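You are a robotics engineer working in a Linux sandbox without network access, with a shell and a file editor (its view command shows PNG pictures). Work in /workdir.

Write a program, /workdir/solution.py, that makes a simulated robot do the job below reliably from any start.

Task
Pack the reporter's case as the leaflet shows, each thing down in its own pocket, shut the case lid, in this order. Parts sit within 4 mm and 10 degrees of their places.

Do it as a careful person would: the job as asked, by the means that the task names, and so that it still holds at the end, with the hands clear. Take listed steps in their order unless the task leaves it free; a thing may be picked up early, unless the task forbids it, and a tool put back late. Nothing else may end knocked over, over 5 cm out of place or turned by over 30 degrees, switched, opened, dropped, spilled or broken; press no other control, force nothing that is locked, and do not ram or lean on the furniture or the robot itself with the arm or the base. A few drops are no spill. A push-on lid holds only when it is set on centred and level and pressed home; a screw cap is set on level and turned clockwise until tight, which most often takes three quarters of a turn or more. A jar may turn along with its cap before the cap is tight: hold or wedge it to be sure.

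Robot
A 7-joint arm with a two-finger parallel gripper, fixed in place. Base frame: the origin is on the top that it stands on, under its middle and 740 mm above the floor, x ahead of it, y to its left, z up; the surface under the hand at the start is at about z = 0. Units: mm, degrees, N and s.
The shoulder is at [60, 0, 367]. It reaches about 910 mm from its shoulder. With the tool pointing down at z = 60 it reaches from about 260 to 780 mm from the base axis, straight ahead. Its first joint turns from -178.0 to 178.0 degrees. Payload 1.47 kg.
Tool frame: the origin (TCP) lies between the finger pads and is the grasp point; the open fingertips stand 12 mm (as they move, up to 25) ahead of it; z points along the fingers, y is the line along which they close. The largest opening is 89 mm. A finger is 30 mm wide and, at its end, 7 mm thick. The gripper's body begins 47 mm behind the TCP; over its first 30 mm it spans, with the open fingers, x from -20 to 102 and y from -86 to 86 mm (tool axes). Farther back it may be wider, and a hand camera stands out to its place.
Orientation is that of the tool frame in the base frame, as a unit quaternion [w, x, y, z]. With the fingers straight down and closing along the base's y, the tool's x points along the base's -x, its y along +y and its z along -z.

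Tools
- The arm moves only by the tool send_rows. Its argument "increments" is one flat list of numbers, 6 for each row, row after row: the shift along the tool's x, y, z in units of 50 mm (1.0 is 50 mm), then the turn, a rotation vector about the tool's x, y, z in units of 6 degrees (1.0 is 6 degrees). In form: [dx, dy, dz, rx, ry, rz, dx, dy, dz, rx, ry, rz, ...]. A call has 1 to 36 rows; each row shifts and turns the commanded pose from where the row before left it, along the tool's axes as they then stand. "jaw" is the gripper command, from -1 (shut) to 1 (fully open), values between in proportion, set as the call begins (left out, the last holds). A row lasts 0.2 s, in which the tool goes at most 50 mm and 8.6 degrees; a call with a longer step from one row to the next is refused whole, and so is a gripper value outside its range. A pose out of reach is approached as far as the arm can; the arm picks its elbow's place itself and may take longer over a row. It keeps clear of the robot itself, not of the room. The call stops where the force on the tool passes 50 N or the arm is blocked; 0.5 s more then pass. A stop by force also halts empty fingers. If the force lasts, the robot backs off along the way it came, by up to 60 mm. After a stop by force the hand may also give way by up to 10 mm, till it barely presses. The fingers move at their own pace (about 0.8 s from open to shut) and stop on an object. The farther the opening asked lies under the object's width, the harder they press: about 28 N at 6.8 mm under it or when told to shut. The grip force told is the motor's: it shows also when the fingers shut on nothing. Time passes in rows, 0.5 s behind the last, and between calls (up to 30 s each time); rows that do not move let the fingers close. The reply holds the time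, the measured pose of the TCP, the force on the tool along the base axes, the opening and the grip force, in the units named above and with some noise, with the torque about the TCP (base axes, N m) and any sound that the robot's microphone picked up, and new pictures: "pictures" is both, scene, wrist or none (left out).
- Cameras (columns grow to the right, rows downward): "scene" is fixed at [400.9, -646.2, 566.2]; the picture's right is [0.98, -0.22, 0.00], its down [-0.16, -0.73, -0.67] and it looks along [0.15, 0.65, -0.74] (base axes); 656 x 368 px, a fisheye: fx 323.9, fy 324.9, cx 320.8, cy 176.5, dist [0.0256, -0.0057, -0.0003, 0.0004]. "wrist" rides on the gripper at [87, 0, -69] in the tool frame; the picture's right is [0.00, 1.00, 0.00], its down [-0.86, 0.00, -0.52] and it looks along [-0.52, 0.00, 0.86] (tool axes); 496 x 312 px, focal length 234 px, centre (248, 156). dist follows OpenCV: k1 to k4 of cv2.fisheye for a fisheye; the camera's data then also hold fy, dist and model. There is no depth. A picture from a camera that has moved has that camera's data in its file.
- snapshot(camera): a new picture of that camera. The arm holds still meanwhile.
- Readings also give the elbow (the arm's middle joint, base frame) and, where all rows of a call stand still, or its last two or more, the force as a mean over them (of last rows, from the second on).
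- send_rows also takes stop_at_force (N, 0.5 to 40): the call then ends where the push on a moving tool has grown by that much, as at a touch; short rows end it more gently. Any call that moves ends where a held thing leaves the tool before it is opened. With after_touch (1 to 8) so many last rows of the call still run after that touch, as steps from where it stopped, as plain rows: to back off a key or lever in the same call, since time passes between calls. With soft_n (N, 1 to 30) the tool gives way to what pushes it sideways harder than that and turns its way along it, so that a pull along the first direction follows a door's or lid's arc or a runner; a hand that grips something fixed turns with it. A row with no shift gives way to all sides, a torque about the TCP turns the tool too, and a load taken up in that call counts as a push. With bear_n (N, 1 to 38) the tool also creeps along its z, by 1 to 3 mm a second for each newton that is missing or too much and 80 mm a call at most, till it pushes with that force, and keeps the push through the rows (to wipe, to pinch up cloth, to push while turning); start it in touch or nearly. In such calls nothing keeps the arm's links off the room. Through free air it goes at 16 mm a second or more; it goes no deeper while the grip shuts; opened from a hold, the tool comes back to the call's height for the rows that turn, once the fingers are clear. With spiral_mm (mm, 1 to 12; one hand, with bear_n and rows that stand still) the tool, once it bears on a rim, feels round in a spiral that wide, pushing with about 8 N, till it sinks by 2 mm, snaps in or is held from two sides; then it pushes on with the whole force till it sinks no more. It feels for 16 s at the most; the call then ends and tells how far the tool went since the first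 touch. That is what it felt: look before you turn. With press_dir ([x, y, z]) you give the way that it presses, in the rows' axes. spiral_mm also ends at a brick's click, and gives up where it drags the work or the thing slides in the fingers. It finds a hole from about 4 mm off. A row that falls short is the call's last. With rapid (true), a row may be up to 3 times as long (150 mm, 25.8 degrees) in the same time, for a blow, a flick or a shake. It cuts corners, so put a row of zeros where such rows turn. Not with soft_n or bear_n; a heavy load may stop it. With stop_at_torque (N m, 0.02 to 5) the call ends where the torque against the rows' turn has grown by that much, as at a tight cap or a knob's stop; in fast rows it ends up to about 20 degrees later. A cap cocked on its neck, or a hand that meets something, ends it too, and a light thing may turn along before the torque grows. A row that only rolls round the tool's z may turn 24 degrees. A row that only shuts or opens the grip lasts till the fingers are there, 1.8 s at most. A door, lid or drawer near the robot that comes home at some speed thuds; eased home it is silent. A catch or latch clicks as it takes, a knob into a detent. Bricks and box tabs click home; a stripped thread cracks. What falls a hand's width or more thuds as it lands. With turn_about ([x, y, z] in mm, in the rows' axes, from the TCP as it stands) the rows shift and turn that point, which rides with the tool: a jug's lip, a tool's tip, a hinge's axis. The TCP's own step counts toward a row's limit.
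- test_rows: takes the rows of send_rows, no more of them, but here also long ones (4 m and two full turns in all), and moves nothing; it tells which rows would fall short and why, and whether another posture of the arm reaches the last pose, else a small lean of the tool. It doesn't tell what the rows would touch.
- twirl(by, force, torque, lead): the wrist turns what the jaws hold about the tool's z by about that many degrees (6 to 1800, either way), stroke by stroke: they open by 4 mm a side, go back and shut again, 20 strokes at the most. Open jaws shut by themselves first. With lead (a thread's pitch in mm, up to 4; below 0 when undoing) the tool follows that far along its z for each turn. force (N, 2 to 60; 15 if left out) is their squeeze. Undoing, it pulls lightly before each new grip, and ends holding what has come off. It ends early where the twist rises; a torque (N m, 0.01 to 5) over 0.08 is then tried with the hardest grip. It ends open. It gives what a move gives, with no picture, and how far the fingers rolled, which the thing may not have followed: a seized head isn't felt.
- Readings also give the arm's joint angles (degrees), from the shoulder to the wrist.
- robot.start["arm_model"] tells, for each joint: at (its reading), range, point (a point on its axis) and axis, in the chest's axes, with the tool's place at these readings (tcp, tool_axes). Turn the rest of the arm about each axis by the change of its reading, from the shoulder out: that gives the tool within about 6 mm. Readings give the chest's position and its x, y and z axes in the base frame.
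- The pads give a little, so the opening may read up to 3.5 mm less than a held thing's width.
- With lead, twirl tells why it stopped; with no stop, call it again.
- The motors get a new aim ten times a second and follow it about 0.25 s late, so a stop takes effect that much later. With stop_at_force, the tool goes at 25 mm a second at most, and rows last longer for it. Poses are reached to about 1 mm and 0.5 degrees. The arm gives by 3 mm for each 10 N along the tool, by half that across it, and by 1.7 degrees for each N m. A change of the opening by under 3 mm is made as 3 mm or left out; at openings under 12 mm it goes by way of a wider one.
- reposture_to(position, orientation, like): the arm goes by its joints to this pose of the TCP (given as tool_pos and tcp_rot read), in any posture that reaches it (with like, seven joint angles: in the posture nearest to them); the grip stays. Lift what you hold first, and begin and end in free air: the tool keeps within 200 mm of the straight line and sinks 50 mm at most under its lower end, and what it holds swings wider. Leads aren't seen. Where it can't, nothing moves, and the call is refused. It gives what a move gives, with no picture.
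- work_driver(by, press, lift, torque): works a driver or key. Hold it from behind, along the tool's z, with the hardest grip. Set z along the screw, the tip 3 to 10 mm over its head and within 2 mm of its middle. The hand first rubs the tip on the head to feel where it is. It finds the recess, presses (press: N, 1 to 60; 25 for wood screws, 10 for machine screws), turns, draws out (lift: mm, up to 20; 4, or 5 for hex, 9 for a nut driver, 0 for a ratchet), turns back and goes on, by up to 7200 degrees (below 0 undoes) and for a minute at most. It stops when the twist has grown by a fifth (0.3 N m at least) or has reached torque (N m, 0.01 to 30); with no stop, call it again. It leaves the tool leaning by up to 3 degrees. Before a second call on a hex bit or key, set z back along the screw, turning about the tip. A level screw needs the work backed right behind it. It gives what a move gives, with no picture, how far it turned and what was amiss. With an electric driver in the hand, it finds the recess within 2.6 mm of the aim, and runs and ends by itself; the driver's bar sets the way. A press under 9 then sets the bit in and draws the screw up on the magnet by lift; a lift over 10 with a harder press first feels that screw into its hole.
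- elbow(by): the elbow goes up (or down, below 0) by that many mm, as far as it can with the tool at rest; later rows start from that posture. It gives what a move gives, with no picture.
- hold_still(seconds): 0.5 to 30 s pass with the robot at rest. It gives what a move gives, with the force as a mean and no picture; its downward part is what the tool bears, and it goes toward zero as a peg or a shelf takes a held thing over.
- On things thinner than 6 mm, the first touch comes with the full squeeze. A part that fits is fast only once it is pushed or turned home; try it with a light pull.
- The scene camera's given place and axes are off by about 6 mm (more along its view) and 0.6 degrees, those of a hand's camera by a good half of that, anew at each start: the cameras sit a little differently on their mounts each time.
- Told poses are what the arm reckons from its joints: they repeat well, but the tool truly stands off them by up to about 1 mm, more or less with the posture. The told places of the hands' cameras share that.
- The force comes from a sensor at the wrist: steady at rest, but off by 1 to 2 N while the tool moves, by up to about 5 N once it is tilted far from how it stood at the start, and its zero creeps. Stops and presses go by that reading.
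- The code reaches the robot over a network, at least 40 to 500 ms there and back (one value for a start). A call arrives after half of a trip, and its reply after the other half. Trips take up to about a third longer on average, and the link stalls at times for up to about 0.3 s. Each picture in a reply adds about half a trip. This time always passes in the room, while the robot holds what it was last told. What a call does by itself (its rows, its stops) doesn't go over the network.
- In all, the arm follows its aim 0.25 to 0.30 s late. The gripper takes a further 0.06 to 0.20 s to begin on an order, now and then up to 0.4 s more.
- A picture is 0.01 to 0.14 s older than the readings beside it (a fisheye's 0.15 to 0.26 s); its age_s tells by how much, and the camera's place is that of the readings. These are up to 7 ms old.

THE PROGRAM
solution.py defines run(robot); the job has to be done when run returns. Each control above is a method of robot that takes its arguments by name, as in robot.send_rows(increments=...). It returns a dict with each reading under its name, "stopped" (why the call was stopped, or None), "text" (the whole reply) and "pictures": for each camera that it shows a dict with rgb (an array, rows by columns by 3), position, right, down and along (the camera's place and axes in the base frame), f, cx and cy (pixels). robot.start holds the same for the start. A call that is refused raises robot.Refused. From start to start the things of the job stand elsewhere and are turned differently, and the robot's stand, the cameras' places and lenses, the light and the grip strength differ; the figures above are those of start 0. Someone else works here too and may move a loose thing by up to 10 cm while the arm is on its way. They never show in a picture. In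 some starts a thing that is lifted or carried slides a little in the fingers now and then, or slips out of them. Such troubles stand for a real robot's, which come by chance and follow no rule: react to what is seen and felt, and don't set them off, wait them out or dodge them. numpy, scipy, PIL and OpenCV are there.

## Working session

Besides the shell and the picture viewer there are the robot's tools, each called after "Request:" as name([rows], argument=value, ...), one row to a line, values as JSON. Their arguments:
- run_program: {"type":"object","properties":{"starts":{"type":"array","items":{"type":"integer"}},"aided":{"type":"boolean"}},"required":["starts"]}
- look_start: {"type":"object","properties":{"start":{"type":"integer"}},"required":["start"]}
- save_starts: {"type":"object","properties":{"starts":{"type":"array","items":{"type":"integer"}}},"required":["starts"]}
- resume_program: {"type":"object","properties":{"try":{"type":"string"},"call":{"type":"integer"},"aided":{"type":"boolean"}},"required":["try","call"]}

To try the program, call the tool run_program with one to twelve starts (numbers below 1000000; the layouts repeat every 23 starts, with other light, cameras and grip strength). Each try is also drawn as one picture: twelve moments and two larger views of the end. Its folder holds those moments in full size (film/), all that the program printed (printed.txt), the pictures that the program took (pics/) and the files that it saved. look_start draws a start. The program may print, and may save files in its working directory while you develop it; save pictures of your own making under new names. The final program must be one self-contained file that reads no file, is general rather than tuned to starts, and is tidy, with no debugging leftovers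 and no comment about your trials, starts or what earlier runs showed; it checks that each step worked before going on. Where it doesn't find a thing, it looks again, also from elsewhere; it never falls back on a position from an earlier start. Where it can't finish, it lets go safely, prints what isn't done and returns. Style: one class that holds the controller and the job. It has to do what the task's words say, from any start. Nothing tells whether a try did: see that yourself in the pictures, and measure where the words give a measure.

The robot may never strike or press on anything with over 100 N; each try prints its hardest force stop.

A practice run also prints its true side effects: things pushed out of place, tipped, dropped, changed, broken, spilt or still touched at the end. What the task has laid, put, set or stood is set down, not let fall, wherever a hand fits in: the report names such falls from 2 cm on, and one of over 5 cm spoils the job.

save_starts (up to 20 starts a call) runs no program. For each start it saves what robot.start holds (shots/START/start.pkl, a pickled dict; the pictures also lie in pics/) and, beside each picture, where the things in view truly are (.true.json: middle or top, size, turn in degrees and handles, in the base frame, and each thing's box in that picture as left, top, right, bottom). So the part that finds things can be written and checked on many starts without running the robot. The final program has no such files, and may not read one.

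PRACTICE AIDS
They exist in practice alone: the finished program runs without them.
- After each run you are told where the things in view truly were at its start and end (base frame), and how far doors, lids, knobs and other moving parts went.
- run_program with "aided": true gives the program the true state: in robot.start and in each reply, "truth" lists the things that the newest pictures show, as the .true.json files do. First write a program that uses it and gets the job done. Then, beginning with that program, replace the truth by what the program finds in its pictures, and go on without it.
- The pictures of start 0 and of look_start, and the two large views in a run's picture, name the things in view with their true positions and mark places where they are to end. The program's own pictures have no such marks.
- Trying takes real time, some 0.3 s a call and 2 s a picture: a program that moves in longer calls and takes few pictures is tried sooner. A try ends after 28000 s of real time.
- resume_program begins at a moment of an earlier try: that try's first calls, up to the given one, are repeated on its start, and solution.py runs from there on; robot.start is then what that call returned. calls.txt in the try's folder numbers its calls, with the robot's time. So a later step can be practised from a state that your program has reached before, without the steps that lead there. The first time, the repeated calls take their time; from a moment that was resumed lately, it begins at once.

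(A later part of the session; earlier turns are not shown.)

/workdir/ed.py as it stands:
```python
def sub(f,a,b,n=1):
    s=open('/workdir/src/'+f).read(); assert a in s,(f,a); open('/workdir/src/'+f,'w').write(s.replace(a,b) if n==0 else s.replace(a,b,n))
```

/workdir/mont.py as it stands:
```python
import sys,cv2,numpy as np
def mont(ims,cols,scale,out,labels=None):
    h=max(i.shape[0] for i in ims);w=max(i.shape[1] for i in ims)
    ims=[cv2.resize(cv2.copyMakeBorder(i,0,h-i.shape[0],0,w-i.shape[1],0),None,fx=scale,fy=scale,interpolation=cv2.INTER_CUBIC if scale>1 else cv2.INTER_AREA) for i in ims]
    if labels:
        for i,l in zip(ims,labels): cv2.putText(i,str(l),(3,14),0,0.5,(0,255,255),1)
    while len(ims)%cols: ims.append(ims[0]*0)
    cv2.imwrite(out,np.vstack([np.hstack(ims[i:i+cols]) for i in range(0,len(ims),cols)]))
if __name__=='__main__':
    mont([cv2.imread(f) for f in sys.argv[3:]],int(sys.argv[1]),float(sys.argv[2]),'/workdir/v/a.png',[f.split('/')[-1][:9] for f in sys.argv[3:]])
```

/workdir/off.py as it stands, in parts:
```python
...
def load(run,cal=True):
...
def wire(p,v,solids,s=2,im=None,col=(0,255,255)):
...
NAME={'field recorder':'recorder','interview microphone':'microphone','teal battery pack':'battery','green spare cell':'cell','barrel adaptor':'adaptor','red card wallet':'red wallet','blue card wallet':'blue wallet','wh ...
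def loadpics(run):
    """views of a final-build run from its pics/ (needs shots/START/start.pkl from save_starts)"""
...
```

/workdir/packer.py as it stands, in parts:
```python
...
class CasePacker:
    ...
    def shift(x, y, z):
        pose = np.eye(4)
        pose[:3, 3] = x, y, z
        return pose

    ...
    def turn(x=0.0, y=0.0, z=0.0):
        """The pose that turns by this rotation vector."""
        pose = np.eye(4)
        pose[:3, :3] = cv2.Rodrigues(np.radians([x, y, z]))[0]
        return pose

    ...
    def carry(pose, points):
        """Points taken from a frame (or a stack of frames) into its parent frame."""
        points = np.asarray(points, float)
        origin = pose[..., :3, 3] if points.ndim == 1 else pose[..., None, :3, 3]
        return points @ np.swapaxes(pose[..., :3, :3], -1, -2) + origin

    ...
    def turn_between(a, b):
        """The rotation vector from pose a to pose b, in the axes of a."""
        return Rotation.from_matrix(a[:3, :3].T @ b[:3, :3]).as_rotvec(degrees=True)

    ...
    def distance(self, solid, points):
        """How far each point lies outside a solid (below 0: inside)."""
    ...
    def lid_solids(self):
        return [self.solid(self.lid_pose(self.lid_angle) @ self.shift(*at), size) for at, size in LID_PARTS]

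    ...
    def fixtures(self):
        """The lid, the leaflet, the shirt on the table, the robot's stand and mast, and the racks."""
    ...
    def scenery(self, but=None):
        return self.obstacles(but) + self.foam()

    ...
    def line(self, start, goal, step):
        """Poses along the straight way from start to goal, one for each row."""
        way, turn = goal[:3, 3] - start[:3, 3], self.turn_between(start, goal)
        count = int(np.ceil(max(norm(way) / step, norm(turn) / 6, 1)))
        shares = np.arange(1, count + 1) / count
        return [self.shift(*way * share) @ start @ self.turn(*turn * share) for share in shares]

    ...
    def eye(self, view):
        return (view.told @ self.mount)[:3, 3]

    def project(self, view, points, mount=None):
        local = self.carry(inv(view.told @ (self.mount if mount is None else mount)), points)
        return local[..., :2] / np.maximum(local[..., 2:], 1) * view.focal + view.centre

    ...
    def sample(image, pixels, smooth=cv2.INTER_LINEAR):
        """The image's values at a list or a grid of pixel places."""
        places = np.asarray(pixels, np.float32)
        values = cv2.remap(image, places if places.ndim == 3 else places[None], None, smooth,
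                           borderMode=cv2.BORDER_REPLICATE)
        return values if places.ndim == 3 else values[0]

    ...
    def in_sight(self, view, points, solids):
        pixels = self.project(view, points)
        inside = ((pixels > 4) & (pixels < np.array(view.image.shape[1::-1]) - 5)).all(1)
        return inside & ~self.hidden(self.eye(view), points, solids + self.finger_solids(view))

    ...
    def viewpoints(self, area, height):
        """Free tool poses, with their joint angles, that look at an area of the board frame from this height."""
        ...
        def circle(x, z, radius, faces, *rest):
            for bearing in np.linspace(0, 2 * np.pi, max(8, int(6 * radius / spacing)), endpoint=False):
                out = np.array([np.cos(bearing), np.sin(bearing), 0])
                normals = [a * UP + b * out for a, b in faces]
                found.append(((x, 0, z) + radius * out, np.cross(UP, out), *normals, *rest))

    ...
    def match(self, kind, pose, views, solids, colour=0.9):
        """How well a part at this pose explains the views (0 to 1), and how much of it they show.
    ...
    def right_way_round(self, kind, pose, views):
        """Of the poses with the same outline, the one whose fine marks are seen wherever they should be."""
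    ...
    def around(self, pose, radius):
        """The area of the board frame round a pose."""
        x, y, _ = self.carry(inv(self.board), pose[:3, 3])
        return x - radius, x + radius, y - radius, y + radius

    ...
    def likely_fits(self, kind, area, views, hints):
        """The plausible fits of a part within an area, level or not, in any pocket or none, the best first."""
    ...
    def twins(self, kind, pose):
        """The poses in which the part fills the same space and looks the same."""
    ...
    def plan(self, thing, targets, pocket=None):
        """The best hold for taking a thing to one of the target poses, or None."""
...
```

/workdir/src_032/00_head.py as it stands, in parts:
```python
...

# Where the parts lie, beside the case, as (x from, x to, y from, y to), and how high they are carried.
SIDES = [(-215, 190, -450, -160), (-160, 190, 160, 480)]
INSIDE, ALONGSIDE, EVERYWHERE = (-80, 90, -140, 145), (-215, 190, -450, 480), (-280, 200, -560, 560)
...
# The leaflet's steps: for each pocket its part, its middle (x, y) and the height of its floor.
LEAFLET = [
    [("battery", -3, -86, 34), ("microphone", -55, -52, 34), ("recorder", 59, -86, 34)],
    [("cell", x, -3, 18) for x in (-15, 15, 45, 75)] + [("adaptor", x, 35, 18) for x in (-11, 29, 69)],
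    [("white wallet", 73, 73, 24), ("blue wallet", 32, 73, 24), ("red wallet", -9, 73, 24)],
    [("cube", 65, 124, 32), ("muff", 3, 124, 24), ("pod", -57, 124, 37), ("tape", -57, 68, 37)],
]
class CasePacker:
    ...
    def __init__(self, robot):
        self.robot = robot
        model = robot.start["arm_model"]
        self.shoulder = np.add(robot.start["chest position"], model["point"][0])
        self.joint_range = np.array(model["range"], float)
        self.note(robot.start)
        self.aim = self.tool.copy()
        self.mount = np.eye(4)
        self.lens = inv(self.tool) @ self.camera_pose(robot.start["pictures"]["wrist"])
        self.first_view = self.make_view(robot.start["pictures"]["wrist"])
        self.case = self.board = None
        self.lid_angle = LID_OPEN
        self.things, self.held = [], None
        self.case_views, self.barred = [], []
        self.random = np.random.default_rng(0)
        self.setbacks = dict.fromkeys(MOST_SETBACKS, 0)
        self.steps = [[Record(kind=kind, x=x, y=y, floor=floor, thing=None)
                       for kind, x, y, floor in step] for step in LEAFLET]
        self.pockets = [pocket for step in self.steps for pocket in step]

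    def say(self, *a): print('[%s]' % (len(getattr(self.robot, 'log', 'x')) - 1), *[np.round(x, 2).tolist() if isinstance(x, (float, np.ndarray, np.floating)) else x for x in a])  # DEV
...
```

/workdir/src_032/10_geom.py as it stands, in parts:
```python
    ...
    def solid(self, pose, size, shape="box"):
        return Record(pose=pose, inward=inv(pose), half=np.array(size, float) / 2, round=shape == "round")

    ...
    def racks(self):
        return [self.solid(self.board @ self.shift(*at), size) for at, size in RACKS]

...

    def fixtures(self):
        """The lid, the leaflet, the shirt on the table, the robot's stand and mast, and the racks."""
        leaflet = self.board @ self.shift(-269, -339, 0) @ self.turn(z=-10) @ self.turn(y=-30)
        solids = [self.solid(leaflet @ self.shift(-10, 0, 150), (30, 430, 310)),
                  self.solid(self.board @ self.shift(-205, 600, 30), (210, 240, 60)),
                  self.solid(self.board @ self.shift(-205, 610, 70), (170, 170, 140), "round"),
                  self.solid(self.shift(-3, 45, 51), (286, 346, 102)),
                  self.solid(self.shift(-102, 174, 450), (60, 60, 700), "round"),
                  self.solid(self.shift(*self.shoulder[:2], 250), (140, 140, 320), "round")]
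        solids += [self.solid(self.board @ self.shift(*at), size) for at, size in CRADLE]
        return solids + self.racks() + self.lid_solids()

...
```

View /workdir/v/a.png

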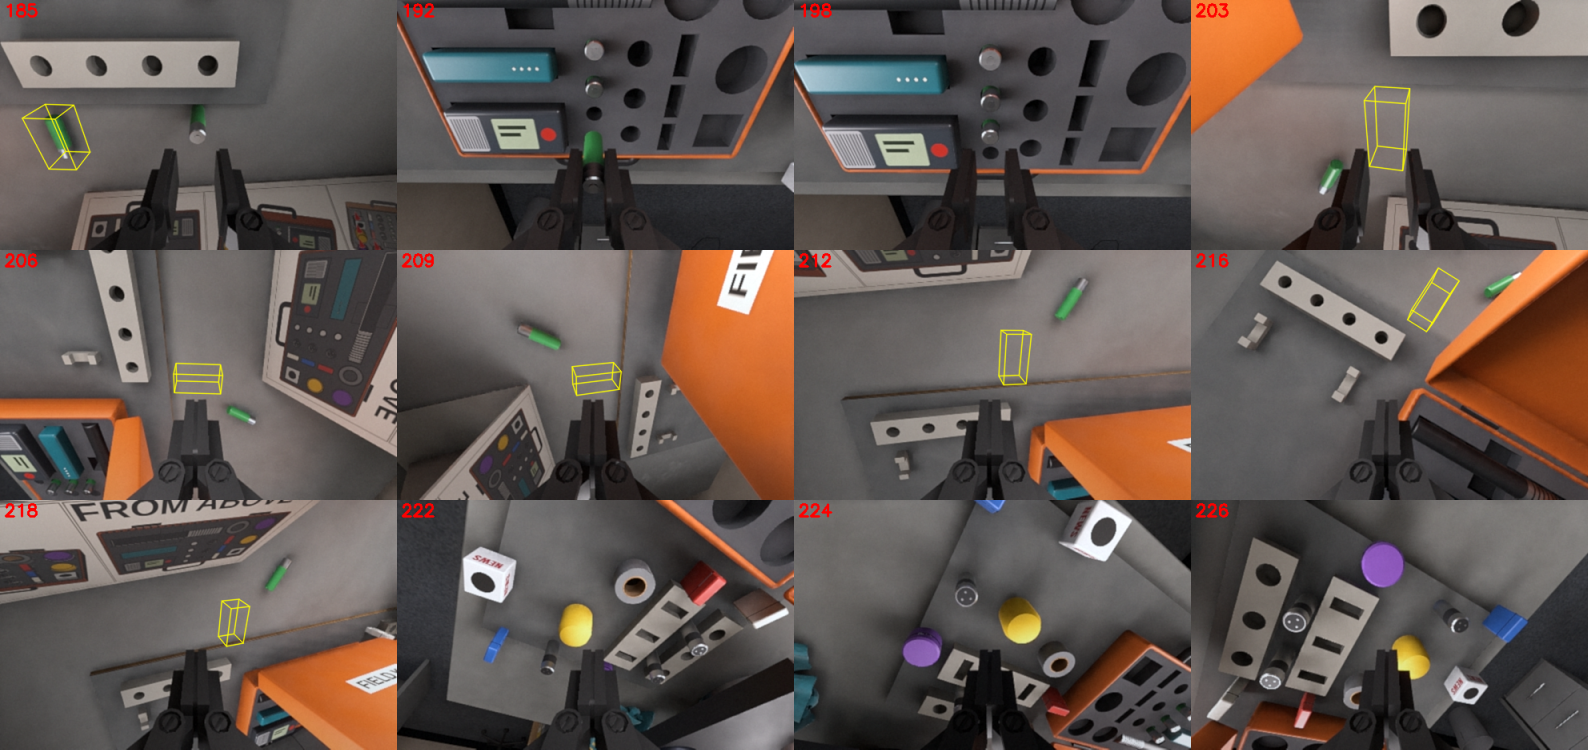

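```bash
cd /workdir; cat > t_x.py <<'E'
from off import *
p,V=loadpics('runs/032_start48');c,m,pose=pickle.load(open('v/c48.pkl','rb'))
views=[v for v in V if 206<=v.i<=218]
F=p.likely_fits('cell',p.around(pose,140),views,[pose])
for f in F[:3]: print(p.carry(inv(p.board),f.pose[:3,3]).round(1),f.pose[:3,3].round(),f.score,f.shown,f.level)
f=F[0];print([round(float(p.distance(s,f.pose[:3,3]))) for s in p.fixtures()], 'viewpoints',len(p.viewpoints(p.around(f.pose,30),195)[0]))
print([(round(p.match('cell',f.pose,[v],p.scenery())[1],2),round(p.match('cell',f.pose,[v],[])[1],2)) for v in views])
pose=p.right_way_round('cell',f.pose,views);pickle.dump(pose,open('v/c48b.pkl','wb'))
t=Record(kind='cell',pose=pose,pocket=None,level=True,views=[]);p.things=[t]
t0=time.time();pl=p.plan(t,p.twins('cell',t.pose));print(pl and pl.cost,time.time()-t0)
mont([wire(p,v,p.fixtures()[:1]+p.fixtures()[3:4]+p.lid_solids(),1.5) for v in views[:4]],2,1,'v/a.png')
E
OMP_NUM_THREADS=1 python t_x.py
```

```text
[-260.5 -126.4   17.4] [461. 124.  17.] 0.28432486936793455 1.1415621841281272 False
[-254.3 -136.4   18.9] [471. 130.  19.] 0.11988786561213298 1.209998341103042 False
[-194.4 -187.1    7. ] [522. 190.   7.] 0.003252450436705162 4.420971950512289 True
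[-4, 606, 654, 321, 541, 357, 208, 282, 141, 353, 382, 133, 250] viewpoints 4
[(np.float64(0.16), np.float64(0.77)), (np.float64(0.5), np.float64(1.0)), (np.float64(0.18), np.float64(0.96)), (np.float64(0.21), np.float64(0.78)), (np.float64(0.09), np.float64(0.76))]
None 2.085644006729126
```

View /workdir/v/a.png

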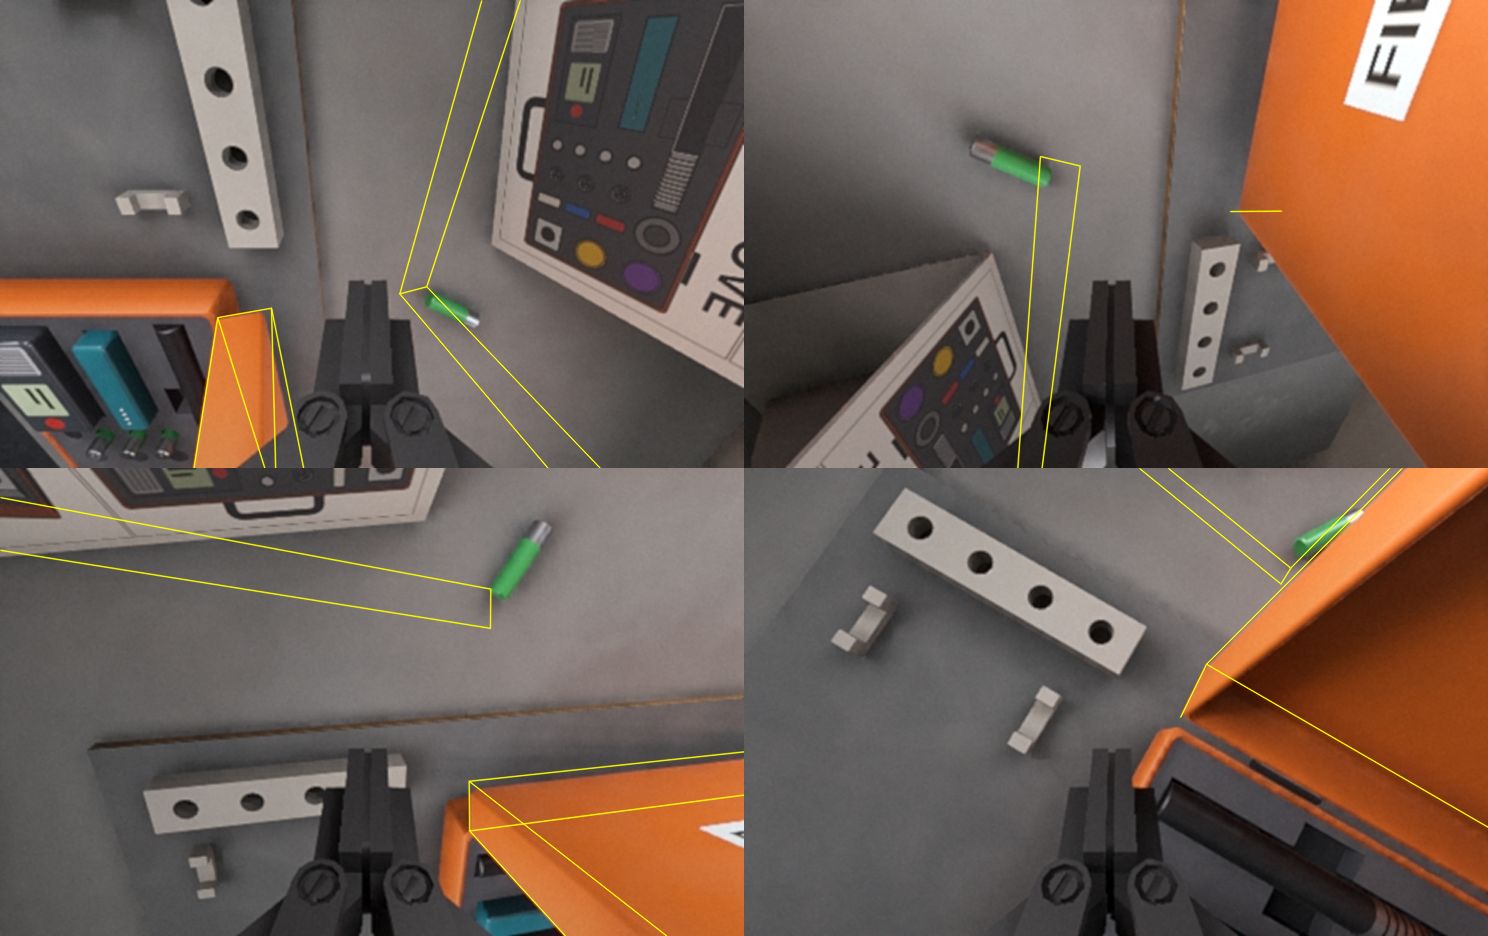

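```bash
cd /workdir; python - <<'E'
import json,glob,collections
c=collections.Counter()
for f in glob.glob('shots/*/pics/*.true.json'):
    d=json.load(open(f)); d=d if isinstance(d,list) else d.get('things',d)
    for t in d: c[t['name']]+=1
print(c)
E
cat > t_x.py <<'E'
from off import *
I=[]
for s in range(46,58):
    p,V=loadpics('runs/032_start%d'%s)
    x,y=np.meshgrid(np.arange(-420,-140,1.5),np.arange(-640,-60,1.5))
    P=p.carry(p.board,np.stack([x,y,0*x],-1).reshape(-1,3));best=np.full(len(P),1e9);im=np.zeros((len(P),3),np.uint8)
    for v in V[:16]:
        ok=p.in_sight(v,P,p.lid_solids());d=norm(P-p.eye(v),axis=1)-3e-2*ok.sum();ok&=d<best;best[ok]=d[ok]
        im[ok]=p.sample(np.ascontiguousarray(v.rgb[:,:,::-1]),p.project(v,P).reshape(*x.shape,2)).reshape(-1,3)[ok]
    im=im.reshape(*x.shape,3);L=p.carry(p.shift(-269,-339,0)@p.turn(z=-10),[(0,-215,0),(0,215,0)])
    u=((L[:,:2]-(-420,-640))/1.5).astype(int);cv2.line(im,tuple(u[0].tolist()),tuple(u[1].tolist()),(0,255,255));cv2.putText(im,str(s),(5,20),0,.6,(0,0,255),2);I.append(im)
    print(s,p.board[:2,3].round(),round(p.turn_between(np.eye(4),p.board)[2]),end='; ')
mont(I,6,1.3,'v/a.png')
E
OMP_NUM_THREADS=1 python t_x.py
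```

```text
Counter({'green spare cell': 270, 'barrel adaptor': 228, 'interview microphone': 76, 'teal battery pack': 76, 'red card wallet': 76, 'blue card wallet': 76, 'white card wallet': 76, 'gaffer tape roll': 76, 'purple earphone pod': 76, 'yellow wind muff': 76, 'field recorder': 74, 'news cube': 22, 'case lid': 8, 'teal t-shirt': 2})
46 [ 385. -235.] 0; 47 [ 385. -235.] 0; 48 [335. 385.] 90; 49 [ 385. -235.] 0; 50 [438. 107.] 45; 51 [335. 385.] 90; 52 [ 384. -235.] 0; 53 [ 385. -235.] 0; 54 [ 466. -299.] -1; 55 [473. 142.] 45; 56 [544.  71.] 45; 57 [474.  70.] 45; 
```

View /workdir/v/a.png

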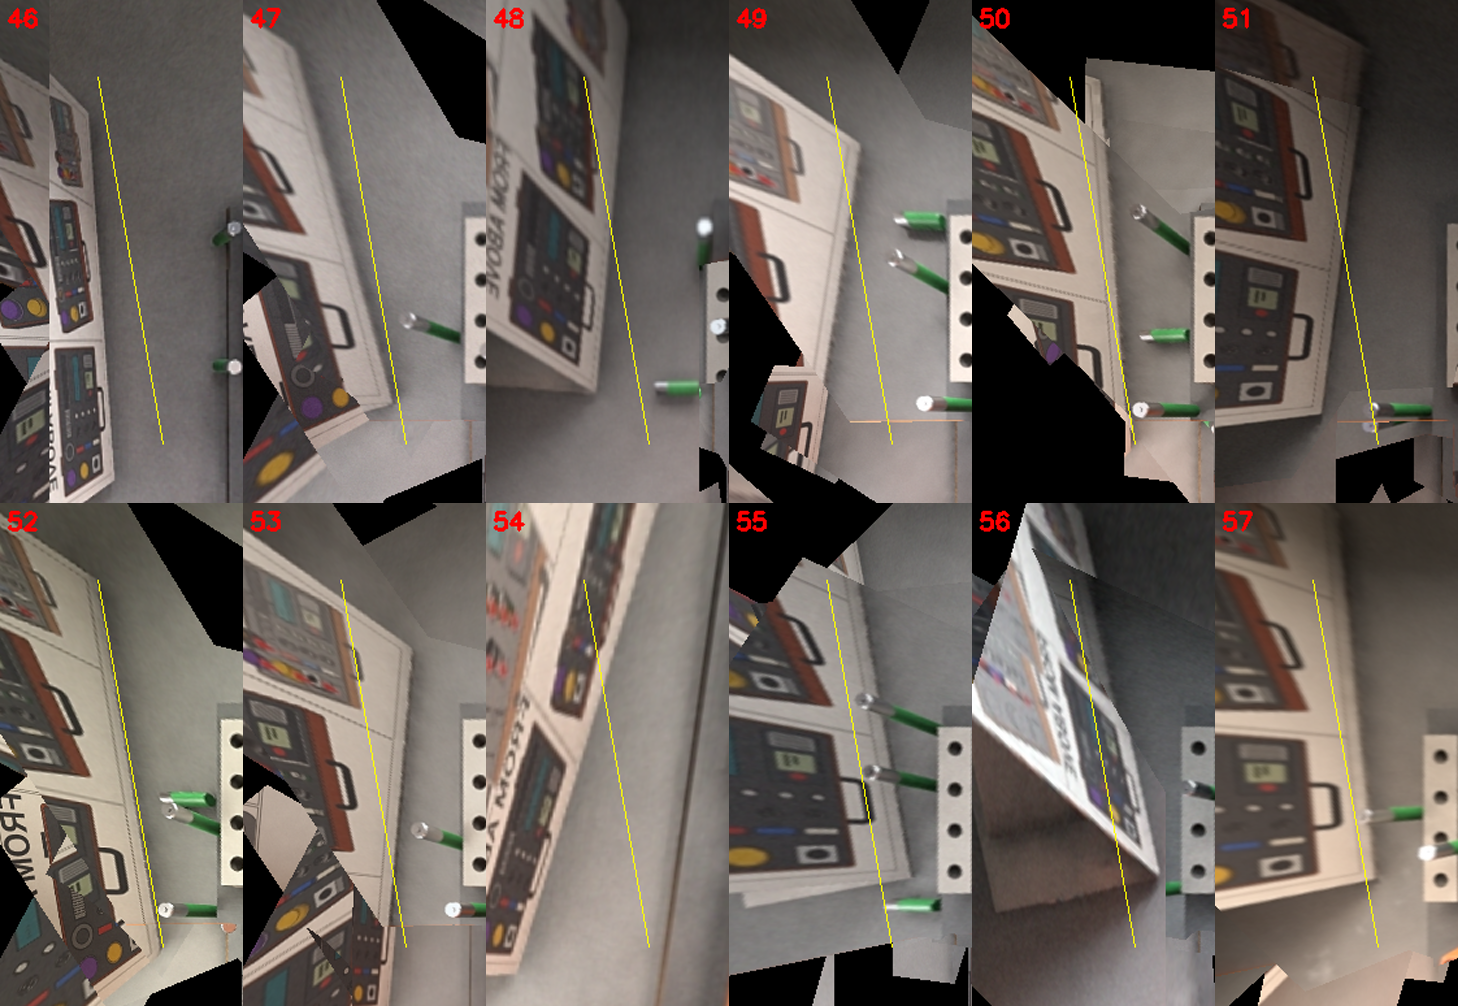

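```bash
cd /workdir; cat cam.py | head -40; python - <<'E'
import json,glob,pickle,numpy as np
for f in glob.glob('shots/*/pics/*.true.json'):
    d=json.load(open(f)); d=d if isinstance(d,list) else d.get('things',d)
    for t in d:
        if 'shirt' in t['name']: print(f,t)
from off import *
seen={}
for r in sorted(glob.glob('runs/00[67]_*')+glob.glob('runs/012*')+glob.glob('runs/031*')):
    if not os.path.exists(r+'/cal2.pkl'): continue
    B=pickle.load(open(r+'/cal2.pkl','rb'))[0]
    for n,kw,x in pickle.load(open(r+'/log.pkl','rb')):
        for t in x.get('truth') or []:
            if t['name'] not in NAME and not any(w in t['name'] for w in('case','board')):
                seen[(t['name'],int(r.split('start')[1]))]=((inv(B)@(*t['centre'],1))[:3].round().tolist(),t.get('size'))
for k in sorted(seen): print(k,seen[k])
E
```

```text
import numpy as np, json, cv2
def load(path):
    d=json.load(open(path+'.json')); d['rgb']=cv2.imread(path+'.png')[:,:,::-1].copy(); return d
def ray(d,u,v):
    r=np.array(d['along'])+np.array(d['right'])*(u-d['cx'])/d['f']+np.array(d['down'])*(v-d['cy'])/d['f']
    return np.array(d['position']),r/np.linalg.norm(r)
def tri(rays):
    A=sum(np.eye(3)-np.outer(r,r) for o,r in rays);b=sum((np.eye(3)-np.outer(r,r))@o for o,r in rays)
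    return np.linalg.solve(A,b)
def atz(d,u,v,z):
    o,r=ray(d,u,v); return o+r*(z-o[2])/r[2]
shots/15/pics/000_wrist.true.json {'name': 'teal t-shirt', 'centre': [-73.0, 399.0, 36.0], 'corners': [[43.0, 426.0, 2.0], [-80.0, 492.0, 2.0], [-197.0, 385.0, 15.0], [-35.0, 312.0, 4.0]], 'top_z': 136.0, 'own_corners': [[-129.0, 348.0, 1.0], [-89.0, 425.0, 2.0], [10.0, 356.0, 10.0], [-158.0, 407.0, 1.0]], 'lies_open': 0.17, 'neck': [27.0, 418.0, 2.0]}
shots/15/pics/000_scene.true.json {'name': 'teal t-shirt', 'centre': [-73.0, 399.0, 36.0], 'corners': [[43.0, 426.0, 2.0], [-80.0, 492.0, 2.0], [-197.0, 385.0, 15.0], [-35.0, 312.0, 4.0]], 'top_z': 136.0, 'own_corners': [[-129.0, 348.0, 1.0], [-89.0, 425.0, 2.0], [10.0, 356.0, 10.0], [-158.0, 407.0, 1.0]], 'lies_open': 0.17, 'neck': [27.0, 418.0, 2.0], 'box': [441, 364, 626, 534]}
('packing leaflet', 16) ([-324.0, -330.0, 133.0], [420.0, 193.0, 265.0])
('teal t-shirt', 16) ([-205.0, 569.0, 36.0], None)
```

```bash
cd /workdir && cat > t_x.py <<'E'
from off import *
I=[]
R={int(r.split('start')[1]):r for r in sorted(glob.glob('runs/00[67]_*')+glob.glob('runs/012*')+glob.glob('runs/021*')+glob.glob('runs/025*')+glob.glob('runs/031*')) if os.path.exists(r+'/log.pkl')}
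print(sorted(R));pickle.dump(R,open('v/R.pkl','wb'))
for s in sorted(R):
    p,V,T=load(R[s])
    x,y=np.meshgrid(np.arange(-450,100,3.),np.arange(330,900,3.))
    P=p.carry(p.board,np.stack([x,y,0*x+10],-1).reshape(-1,3));best=np.full(len(P),1e9);im=np.zeros((len(P),3),np.uint8)
    for v in V[:120]:
        ok=p.in_sight(v,P,p.lid_solids());d=norm(P-p.eye(v),axis=1)/p.eye(v)[2];ok&=d<best;best[ok]=d[ok]
        im[ok]=p.sample(np.ascontiguousarray(v.rgb[:,:,::-1]),p.project(v,P).reshape(*x.shape,2)).reshape(-1,3)[ok]
    im=im.reshape(*x.shape,3);u=((np.array([(-310,480),(-100,720)])-(-450,330))/3).astype(int)
    cv2.rectangle(im,tuple(u[0].tolist()),tuple(u[1].tolist()),(0,255,255));cv2.putText(im,str(s),(5,20),0,.6,(0,0,255),2);I.append(im)
mont(I,8,1,'v/a.png')
E
OMP_NUM_THREADS=1 python t_x.py
```

```text
[0, 1, 2, 3, 4, 5, 7, 9, 10, 11, 12, 13, 14, 15, 16, 17, 18, 19, 20, 21, 22]
```

View /workdir/v/a.png

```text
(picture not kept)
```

```bash
cd /workdir; cat > t_x.py <<'E'
from off import *
from scipy.optimize import minimize
p,V=loadpics('runs/032_start48')
def rect(v,q,pitch=1.):
    a,h=np.meshgrid(np.arange(-250,250,pitch),np.arange(330,-30,-pitch))
    L=p.board@p.shift(q[0],q[1],0)@p.turn(z=q[2])@p.turn(y=-q[3]);P=p.carry(L,np.stack([0*a,a,h],-1).reshape(-1,3))
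    ok=p.in_sight(v,P,p.lid_solids()).reshape(a.shape)&(p.carry(inv(L),p.eye(v))[0]>60)
    return p.sample(np.ascontiguousarray(v.rgb[:,:,::-1]),p.project(v,P).reshape(*a.shape,2))*ok[...,None],ok&(abs(a)<200)&(h>10)&(h<285)
q=np.array([-300,-400,5,27.]);W=sorted(V,key=lambda v:-rect(v,q,10)[1].sum())[:6]
def cost(q,b):
    R=[rect(v,q,3) for v in W];G=[cv2.GaussianBlur(im.mean(2),(0,0),b) for im,_ in R];c=0
    for i in range(6):
        for j in range(i):
            m=R[i][1]&R[j][1]
            if m.sum()>200: c+=np.corrcoef(G[i][m],G[j][m])[0,1]
    return -c
for b in(3,1):
    r=minimize(lambda z:cost([z[0],-400,z[1],z[2]],b),q[[0,2,3]],method='Nelder-Mead',options=dict(xatol=.1,fatol=1e-3,initial_simplex=q[[0,2,3]]+np.vstack([np.zeros(3),np.diag([10,3,3])])));q[[0,2,3]]=r.x;print(q,r.fun)
I=[]
for v in W[:4]:
    im=cv2.resize(rect(v,q)[0],None,fx=1.5,fy=1.5)
    for a in range(-250,251,50): cv2.line(im,(int((a+250)*1.5),0),(int((a+250)*1.5),540),(0,255,255) if a else (0,0,255))
    for h in range(0,301,50): cv2.line(im,(0,int((330-h)*1.5)),(750,int((330-h)*1.5)),(0,255,255))
    I.append(im)
mont(I,2,1,'v/a.png');print([v.i for v in W])
E
OMP_NUM_THREADS=1 python t_x.py
```

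```text
[-270.99871844 -400.            4.57129547   29.40715105] -13.121199884362982
[-270.80444914 -400.            5.03864508   29.82326525] -14.353662306493353
[0, 286, 118, 291, 123, 262]
```

View /workdir/v/a.png

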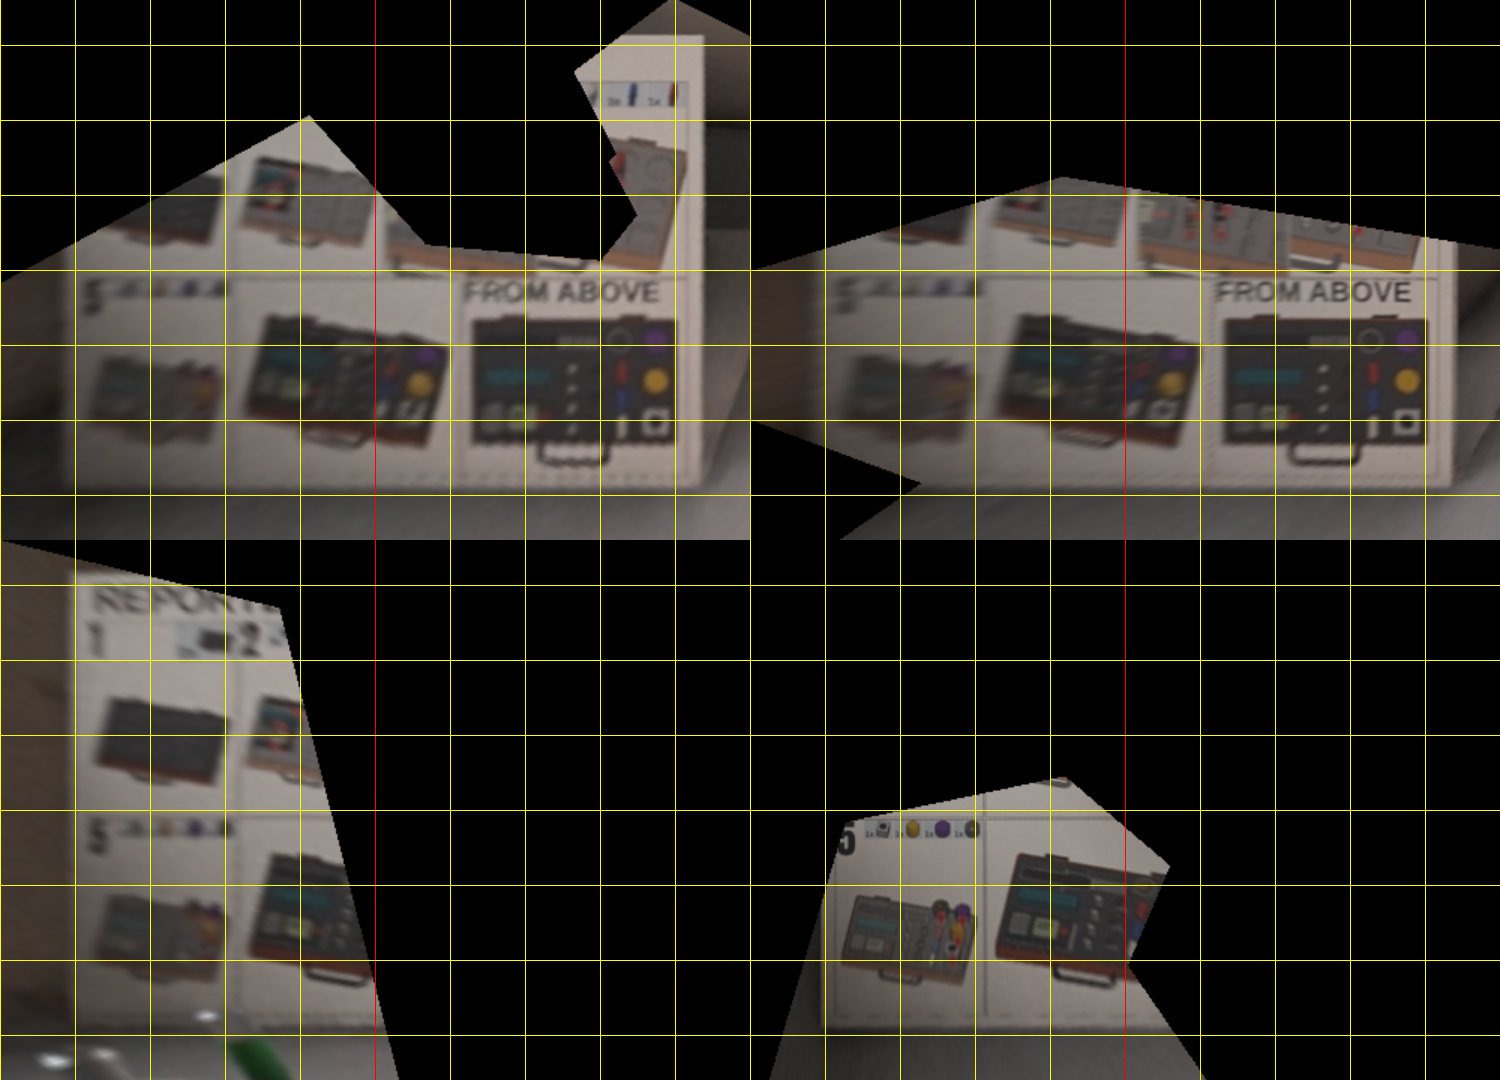

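```bash
cd /workdir && python - <<'E'
from ed import sub
sub('00_head.py', '''# Where the parts lie,''', '''# The leaflet leans back somewhere behind the board: the area where its foot may be, its lean, its width and length,
# and its dark pictures as (across, up, width, height, turn).
LEAFLET_AREA, LEAFLET_LEAN, LEAFLET_SIZE = (-380, -200, -470, -220), 30.0, (420.0, 306.0)
LEAFLET_PICTURES = [(126, 75, 137, 83, 0), (-26, 77, 125, 69, -9), (-152, 64, 86, 46, -9), (-148, 196, 83, 45, -9),
                    (-50, 196, 83, 45, -9)]

# Where the parts lie,''')
sub('00_head.py', 'self.case = self.board = None', 'self.case = self.board = self.leaflet = None')
sub('00_head.py', '\nLEAFLET = [', '\nSTEPS = [')
sub('00_head.py', 'for step in LEAFLET]', 'for step in STEPS]')
sub('10_geom.py', '''    def fixtures(self):
        """The lid, the leaflet, the shirt on the table, the robot's stand and mast, and the racks."""
        leaflet = self.board @ self.shift(-269, -339, 0) @ self.turn(z=-10) @ self.turn(y=-30)
        solids = [self.solid(leaflet @ self.shift(-10, 0, 150), (30, 430, 310)),
''', '''    def sheet(self, foot, margin):
        """The space taken by the leaflet with its foot at this pose, with a margin at its sides."""
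        width, length = LEAFLET_SIZE
        return self.solid(foot @ self.turn(y=-LEAFLET_LEAN) @ self.shift(-11, 0, length / 2),
                          (30, width + 2 * margin, length + 8))

    def fixtures(self):
        """The lid, the leaflet (till found, all it may take up), the shirt, the robot's stand and mast, the racks."""
        solids = [self.leaflet or self.sheet(self.board @ self.shift(ALONGSIDE[0], np.mean(LEAFLET_AREA[2:]), 0), 60),
''')
open('src/50_case.py','a').write('''    def spot_leaflet(self, views):
        """Notes where the leaflet stands, if the views show its pictures dark on its paper."""
        def borders(gap):
            places = [(a, b) for a in (-1, 1) for b in (-0.6, 0, 0.6)]
            return np.vstack([self.carry(self.turn(y=-LEAFLET_LEAN) @ self.shift(0, across, up) @ self.turn(x=turn),
                                         [(0, a * (width / 2 + gap), b * (height / 2 + gap))
                                          for a, b in places + [place[::-1] for place in places]])
                              for across, up, width, height, turn in LEAFLET_PICTURES])

        def rate(feet, gap):
            total, count = 0.0, 60.0
            for view, light in zip(views, lights):
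                inner, outer = (self.project(view, self.carry(feet, borders(side * gap))) for side in (-1, 1))
                seen = ((outer > 4) & (outer < np.array(light.shape[::-1]) - 5)).all(2)
                lighter = np.clip((self.sample(light, outer) - self.sample(light, inner)) / 0.4, -1, 1)
                total, count = total + (seen * lighter).sum(1), count + seen.sum(1)
            return total / np.sqrt(count)

        lights = [np.log(view.image.mean(2)) for view in views]
        foot = self.board @ self.shift(np.mean(LEAFLET_AREA[:2]), np.mean(LEAFLET_AREA[2:]), 0)
        whole = np.ptp(LEAFLET_AREA[:2]) / 2, np.ptp(LEAFLET_AREA[2:]) / 2, 25
        for (along, across, turn), gap in ((whole, 6), ((9, 9, 4), 2.5)):
            shifts = foot @ [self.shift(x, y, 0) for x in np.arange(-along, along, gap)
                             for y in np.arange(-across, across, gap)]
            feet = np.array([shifts @ self.turn(z=yaw) for yaw in np.arange(-turn, turn, gap / 3)])
            scores = np.array([rate(some, gap) for some in feet])
            foot = feet[np.unravel_index(scores.argmax(), scores.shape)]
        self.say('leaflet', (inv(self.board) @ foot)[:2, 3], self.turn_between(self.board, foot)[2], scores.max())  # DEV
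        self.dbg['leaflet'] = foot, scores.max()  # DEV
        if scores.max() > 4:
            self.leaflet = self.sheet(foot, 5)

''')
E
cat > t_leaf.py <<'E'
from off import *
from multiprocessing import Pool
cv2.setNumThreads(1)
R=pickle.load(open('v/R.pkl','rb'))
def one(s):
    p,V,T=load(R[s]);p.dbg={};p.say=lambda *a:0;t0=time.time();p.spot_leaflet(V[:16]);t=time.time()-t0;f,sc=p.dbg['leaflet']
    q=[]
    for W in(V[1:4]+V[10:16],V[16:50]): p.spot_leaflet(W or V[:1]);g,s2=p.dbg['leaflet'];q.append('%.1f d%.0f/%.0f'%(s2,norm((g-f)[:3,3]),p.turn_between(f,g)[2]))
    pickle.dump(f,open(R[s]+'/leaf.pkl','wb'))
    v=max(V[:16],key=lambda v:p.in_sight(v,p.carry(f,[(0,y,0) for y in range(-210,211,30)]),[]).sum())
    im=np.ascontiguousarray(v.rgb[:,:,::-1]);P=p.carry(f@p.turn(y=-30),[(0,y,0) for y in range(-210,211,10)]+[(0,y,h) for y in(-210,210) for h in range(0,306,10)])
    for u in p.project(v,P).clip(-99,999).astype(int): cv2.circle(im,tuple(u.tolist()),2,(0,255,255),-1)
    return '%d %s %.0f sc%.1f %s %.0fs'%(s,(inv(p.board)@f)[:2,3].round(),p.turn_between(p.board,f)[2],sc,q,t),im
with Pool(2) as P: O=P.map(one,sorted(R),1)
print('\n'.join(o[0] for o in O));mont([o[1] for o in O],6,.5,'v/a.png')
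E
OMP_NUM_THREADS=1 python t_leaf.py
```

```text
0 [-300. -300.] -4 sc3.2 ['0.9 d25/-16', '1.9 d5/-1'] 4s
1 [-295. -379.] -16 sc4.7 ['1.5 d0/0', '1.7 d159/20'] 4s
2 [-271. -391.] 5 sc5.9 ['1.1 d150/5', '3.8 d3/-0'] 4s
3 [-291. -258.] 9 sc3.2 ['0.7 d30/12', '3.2 d13/4'] 4s
4 [-247. -335.] -5 sc5.8 ['1.4 d1/0', '0.3 d87/-23'] 3s
5 [-263. -373.] 7 sc3.9 ['1.4 d155/-0', '1.0 d71/8'] 4s
7 [-231. -256.] 4 sc4.8 ['1.1 d30/-18', '6.8 d3/0'] 3s
9 [-238. -417.] -10 sc7.2 ['1.6 d2/0', '9.1 d0/-1'] 3s
10 [-244. -413.] -12 sc3.7 ['1.2 d121/-6', '4.0 d0/0'] 3s
11 [-244. -417.] -6 sc3.9 ['1.3 d113/-10', '2.7 d3/-1'] 3s
12 [-302. -297.] -8 sc1.5 ['0.8 d36/-7', '2.0 d11/3'] 4s
13 [-297. -321.] -4 sc2.9 ['1.4 d3/-2', '1.7 d105/-8'] 4s
14 [-207. -340.] 4 sc7.3 ['1.3 d2/-2', '5.7 d4/0'] 4s
15 [-235. -336.] 0 sc5.3 ['1.6 d2/-0', '9.5 d0/0'] 3s
16 [-226. -339.] -6 sc7.6 ['1.4 d2/0', '8.5 d0/0'] 3s
17 [-269. -348.] 16 sc4.3 ['1.0 d73/-43', '5.1 d1/0'] 3s
18 [-253. -259.] 14 sc5.5 ['1.1 d48/-32', '11.0 d0/1'] 3s
19 [-245. -252.] 7 sc3.9 ['1.3 d4/-1', '3.7 d2/1'] 3s
20 [-268. -277.] 7 sc6.0 ['1.1 d35/-23', '4.1 d2/-0'] 3s
21 [-285. -334.] 12 sc3.6 ['1.1 d9/-0', '3.6 d10/-3'] 3s
22 [-303. -412.] -20 sc2.3 ['1.2 d135/-3', '1.7 d156/-3'] 3s
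```

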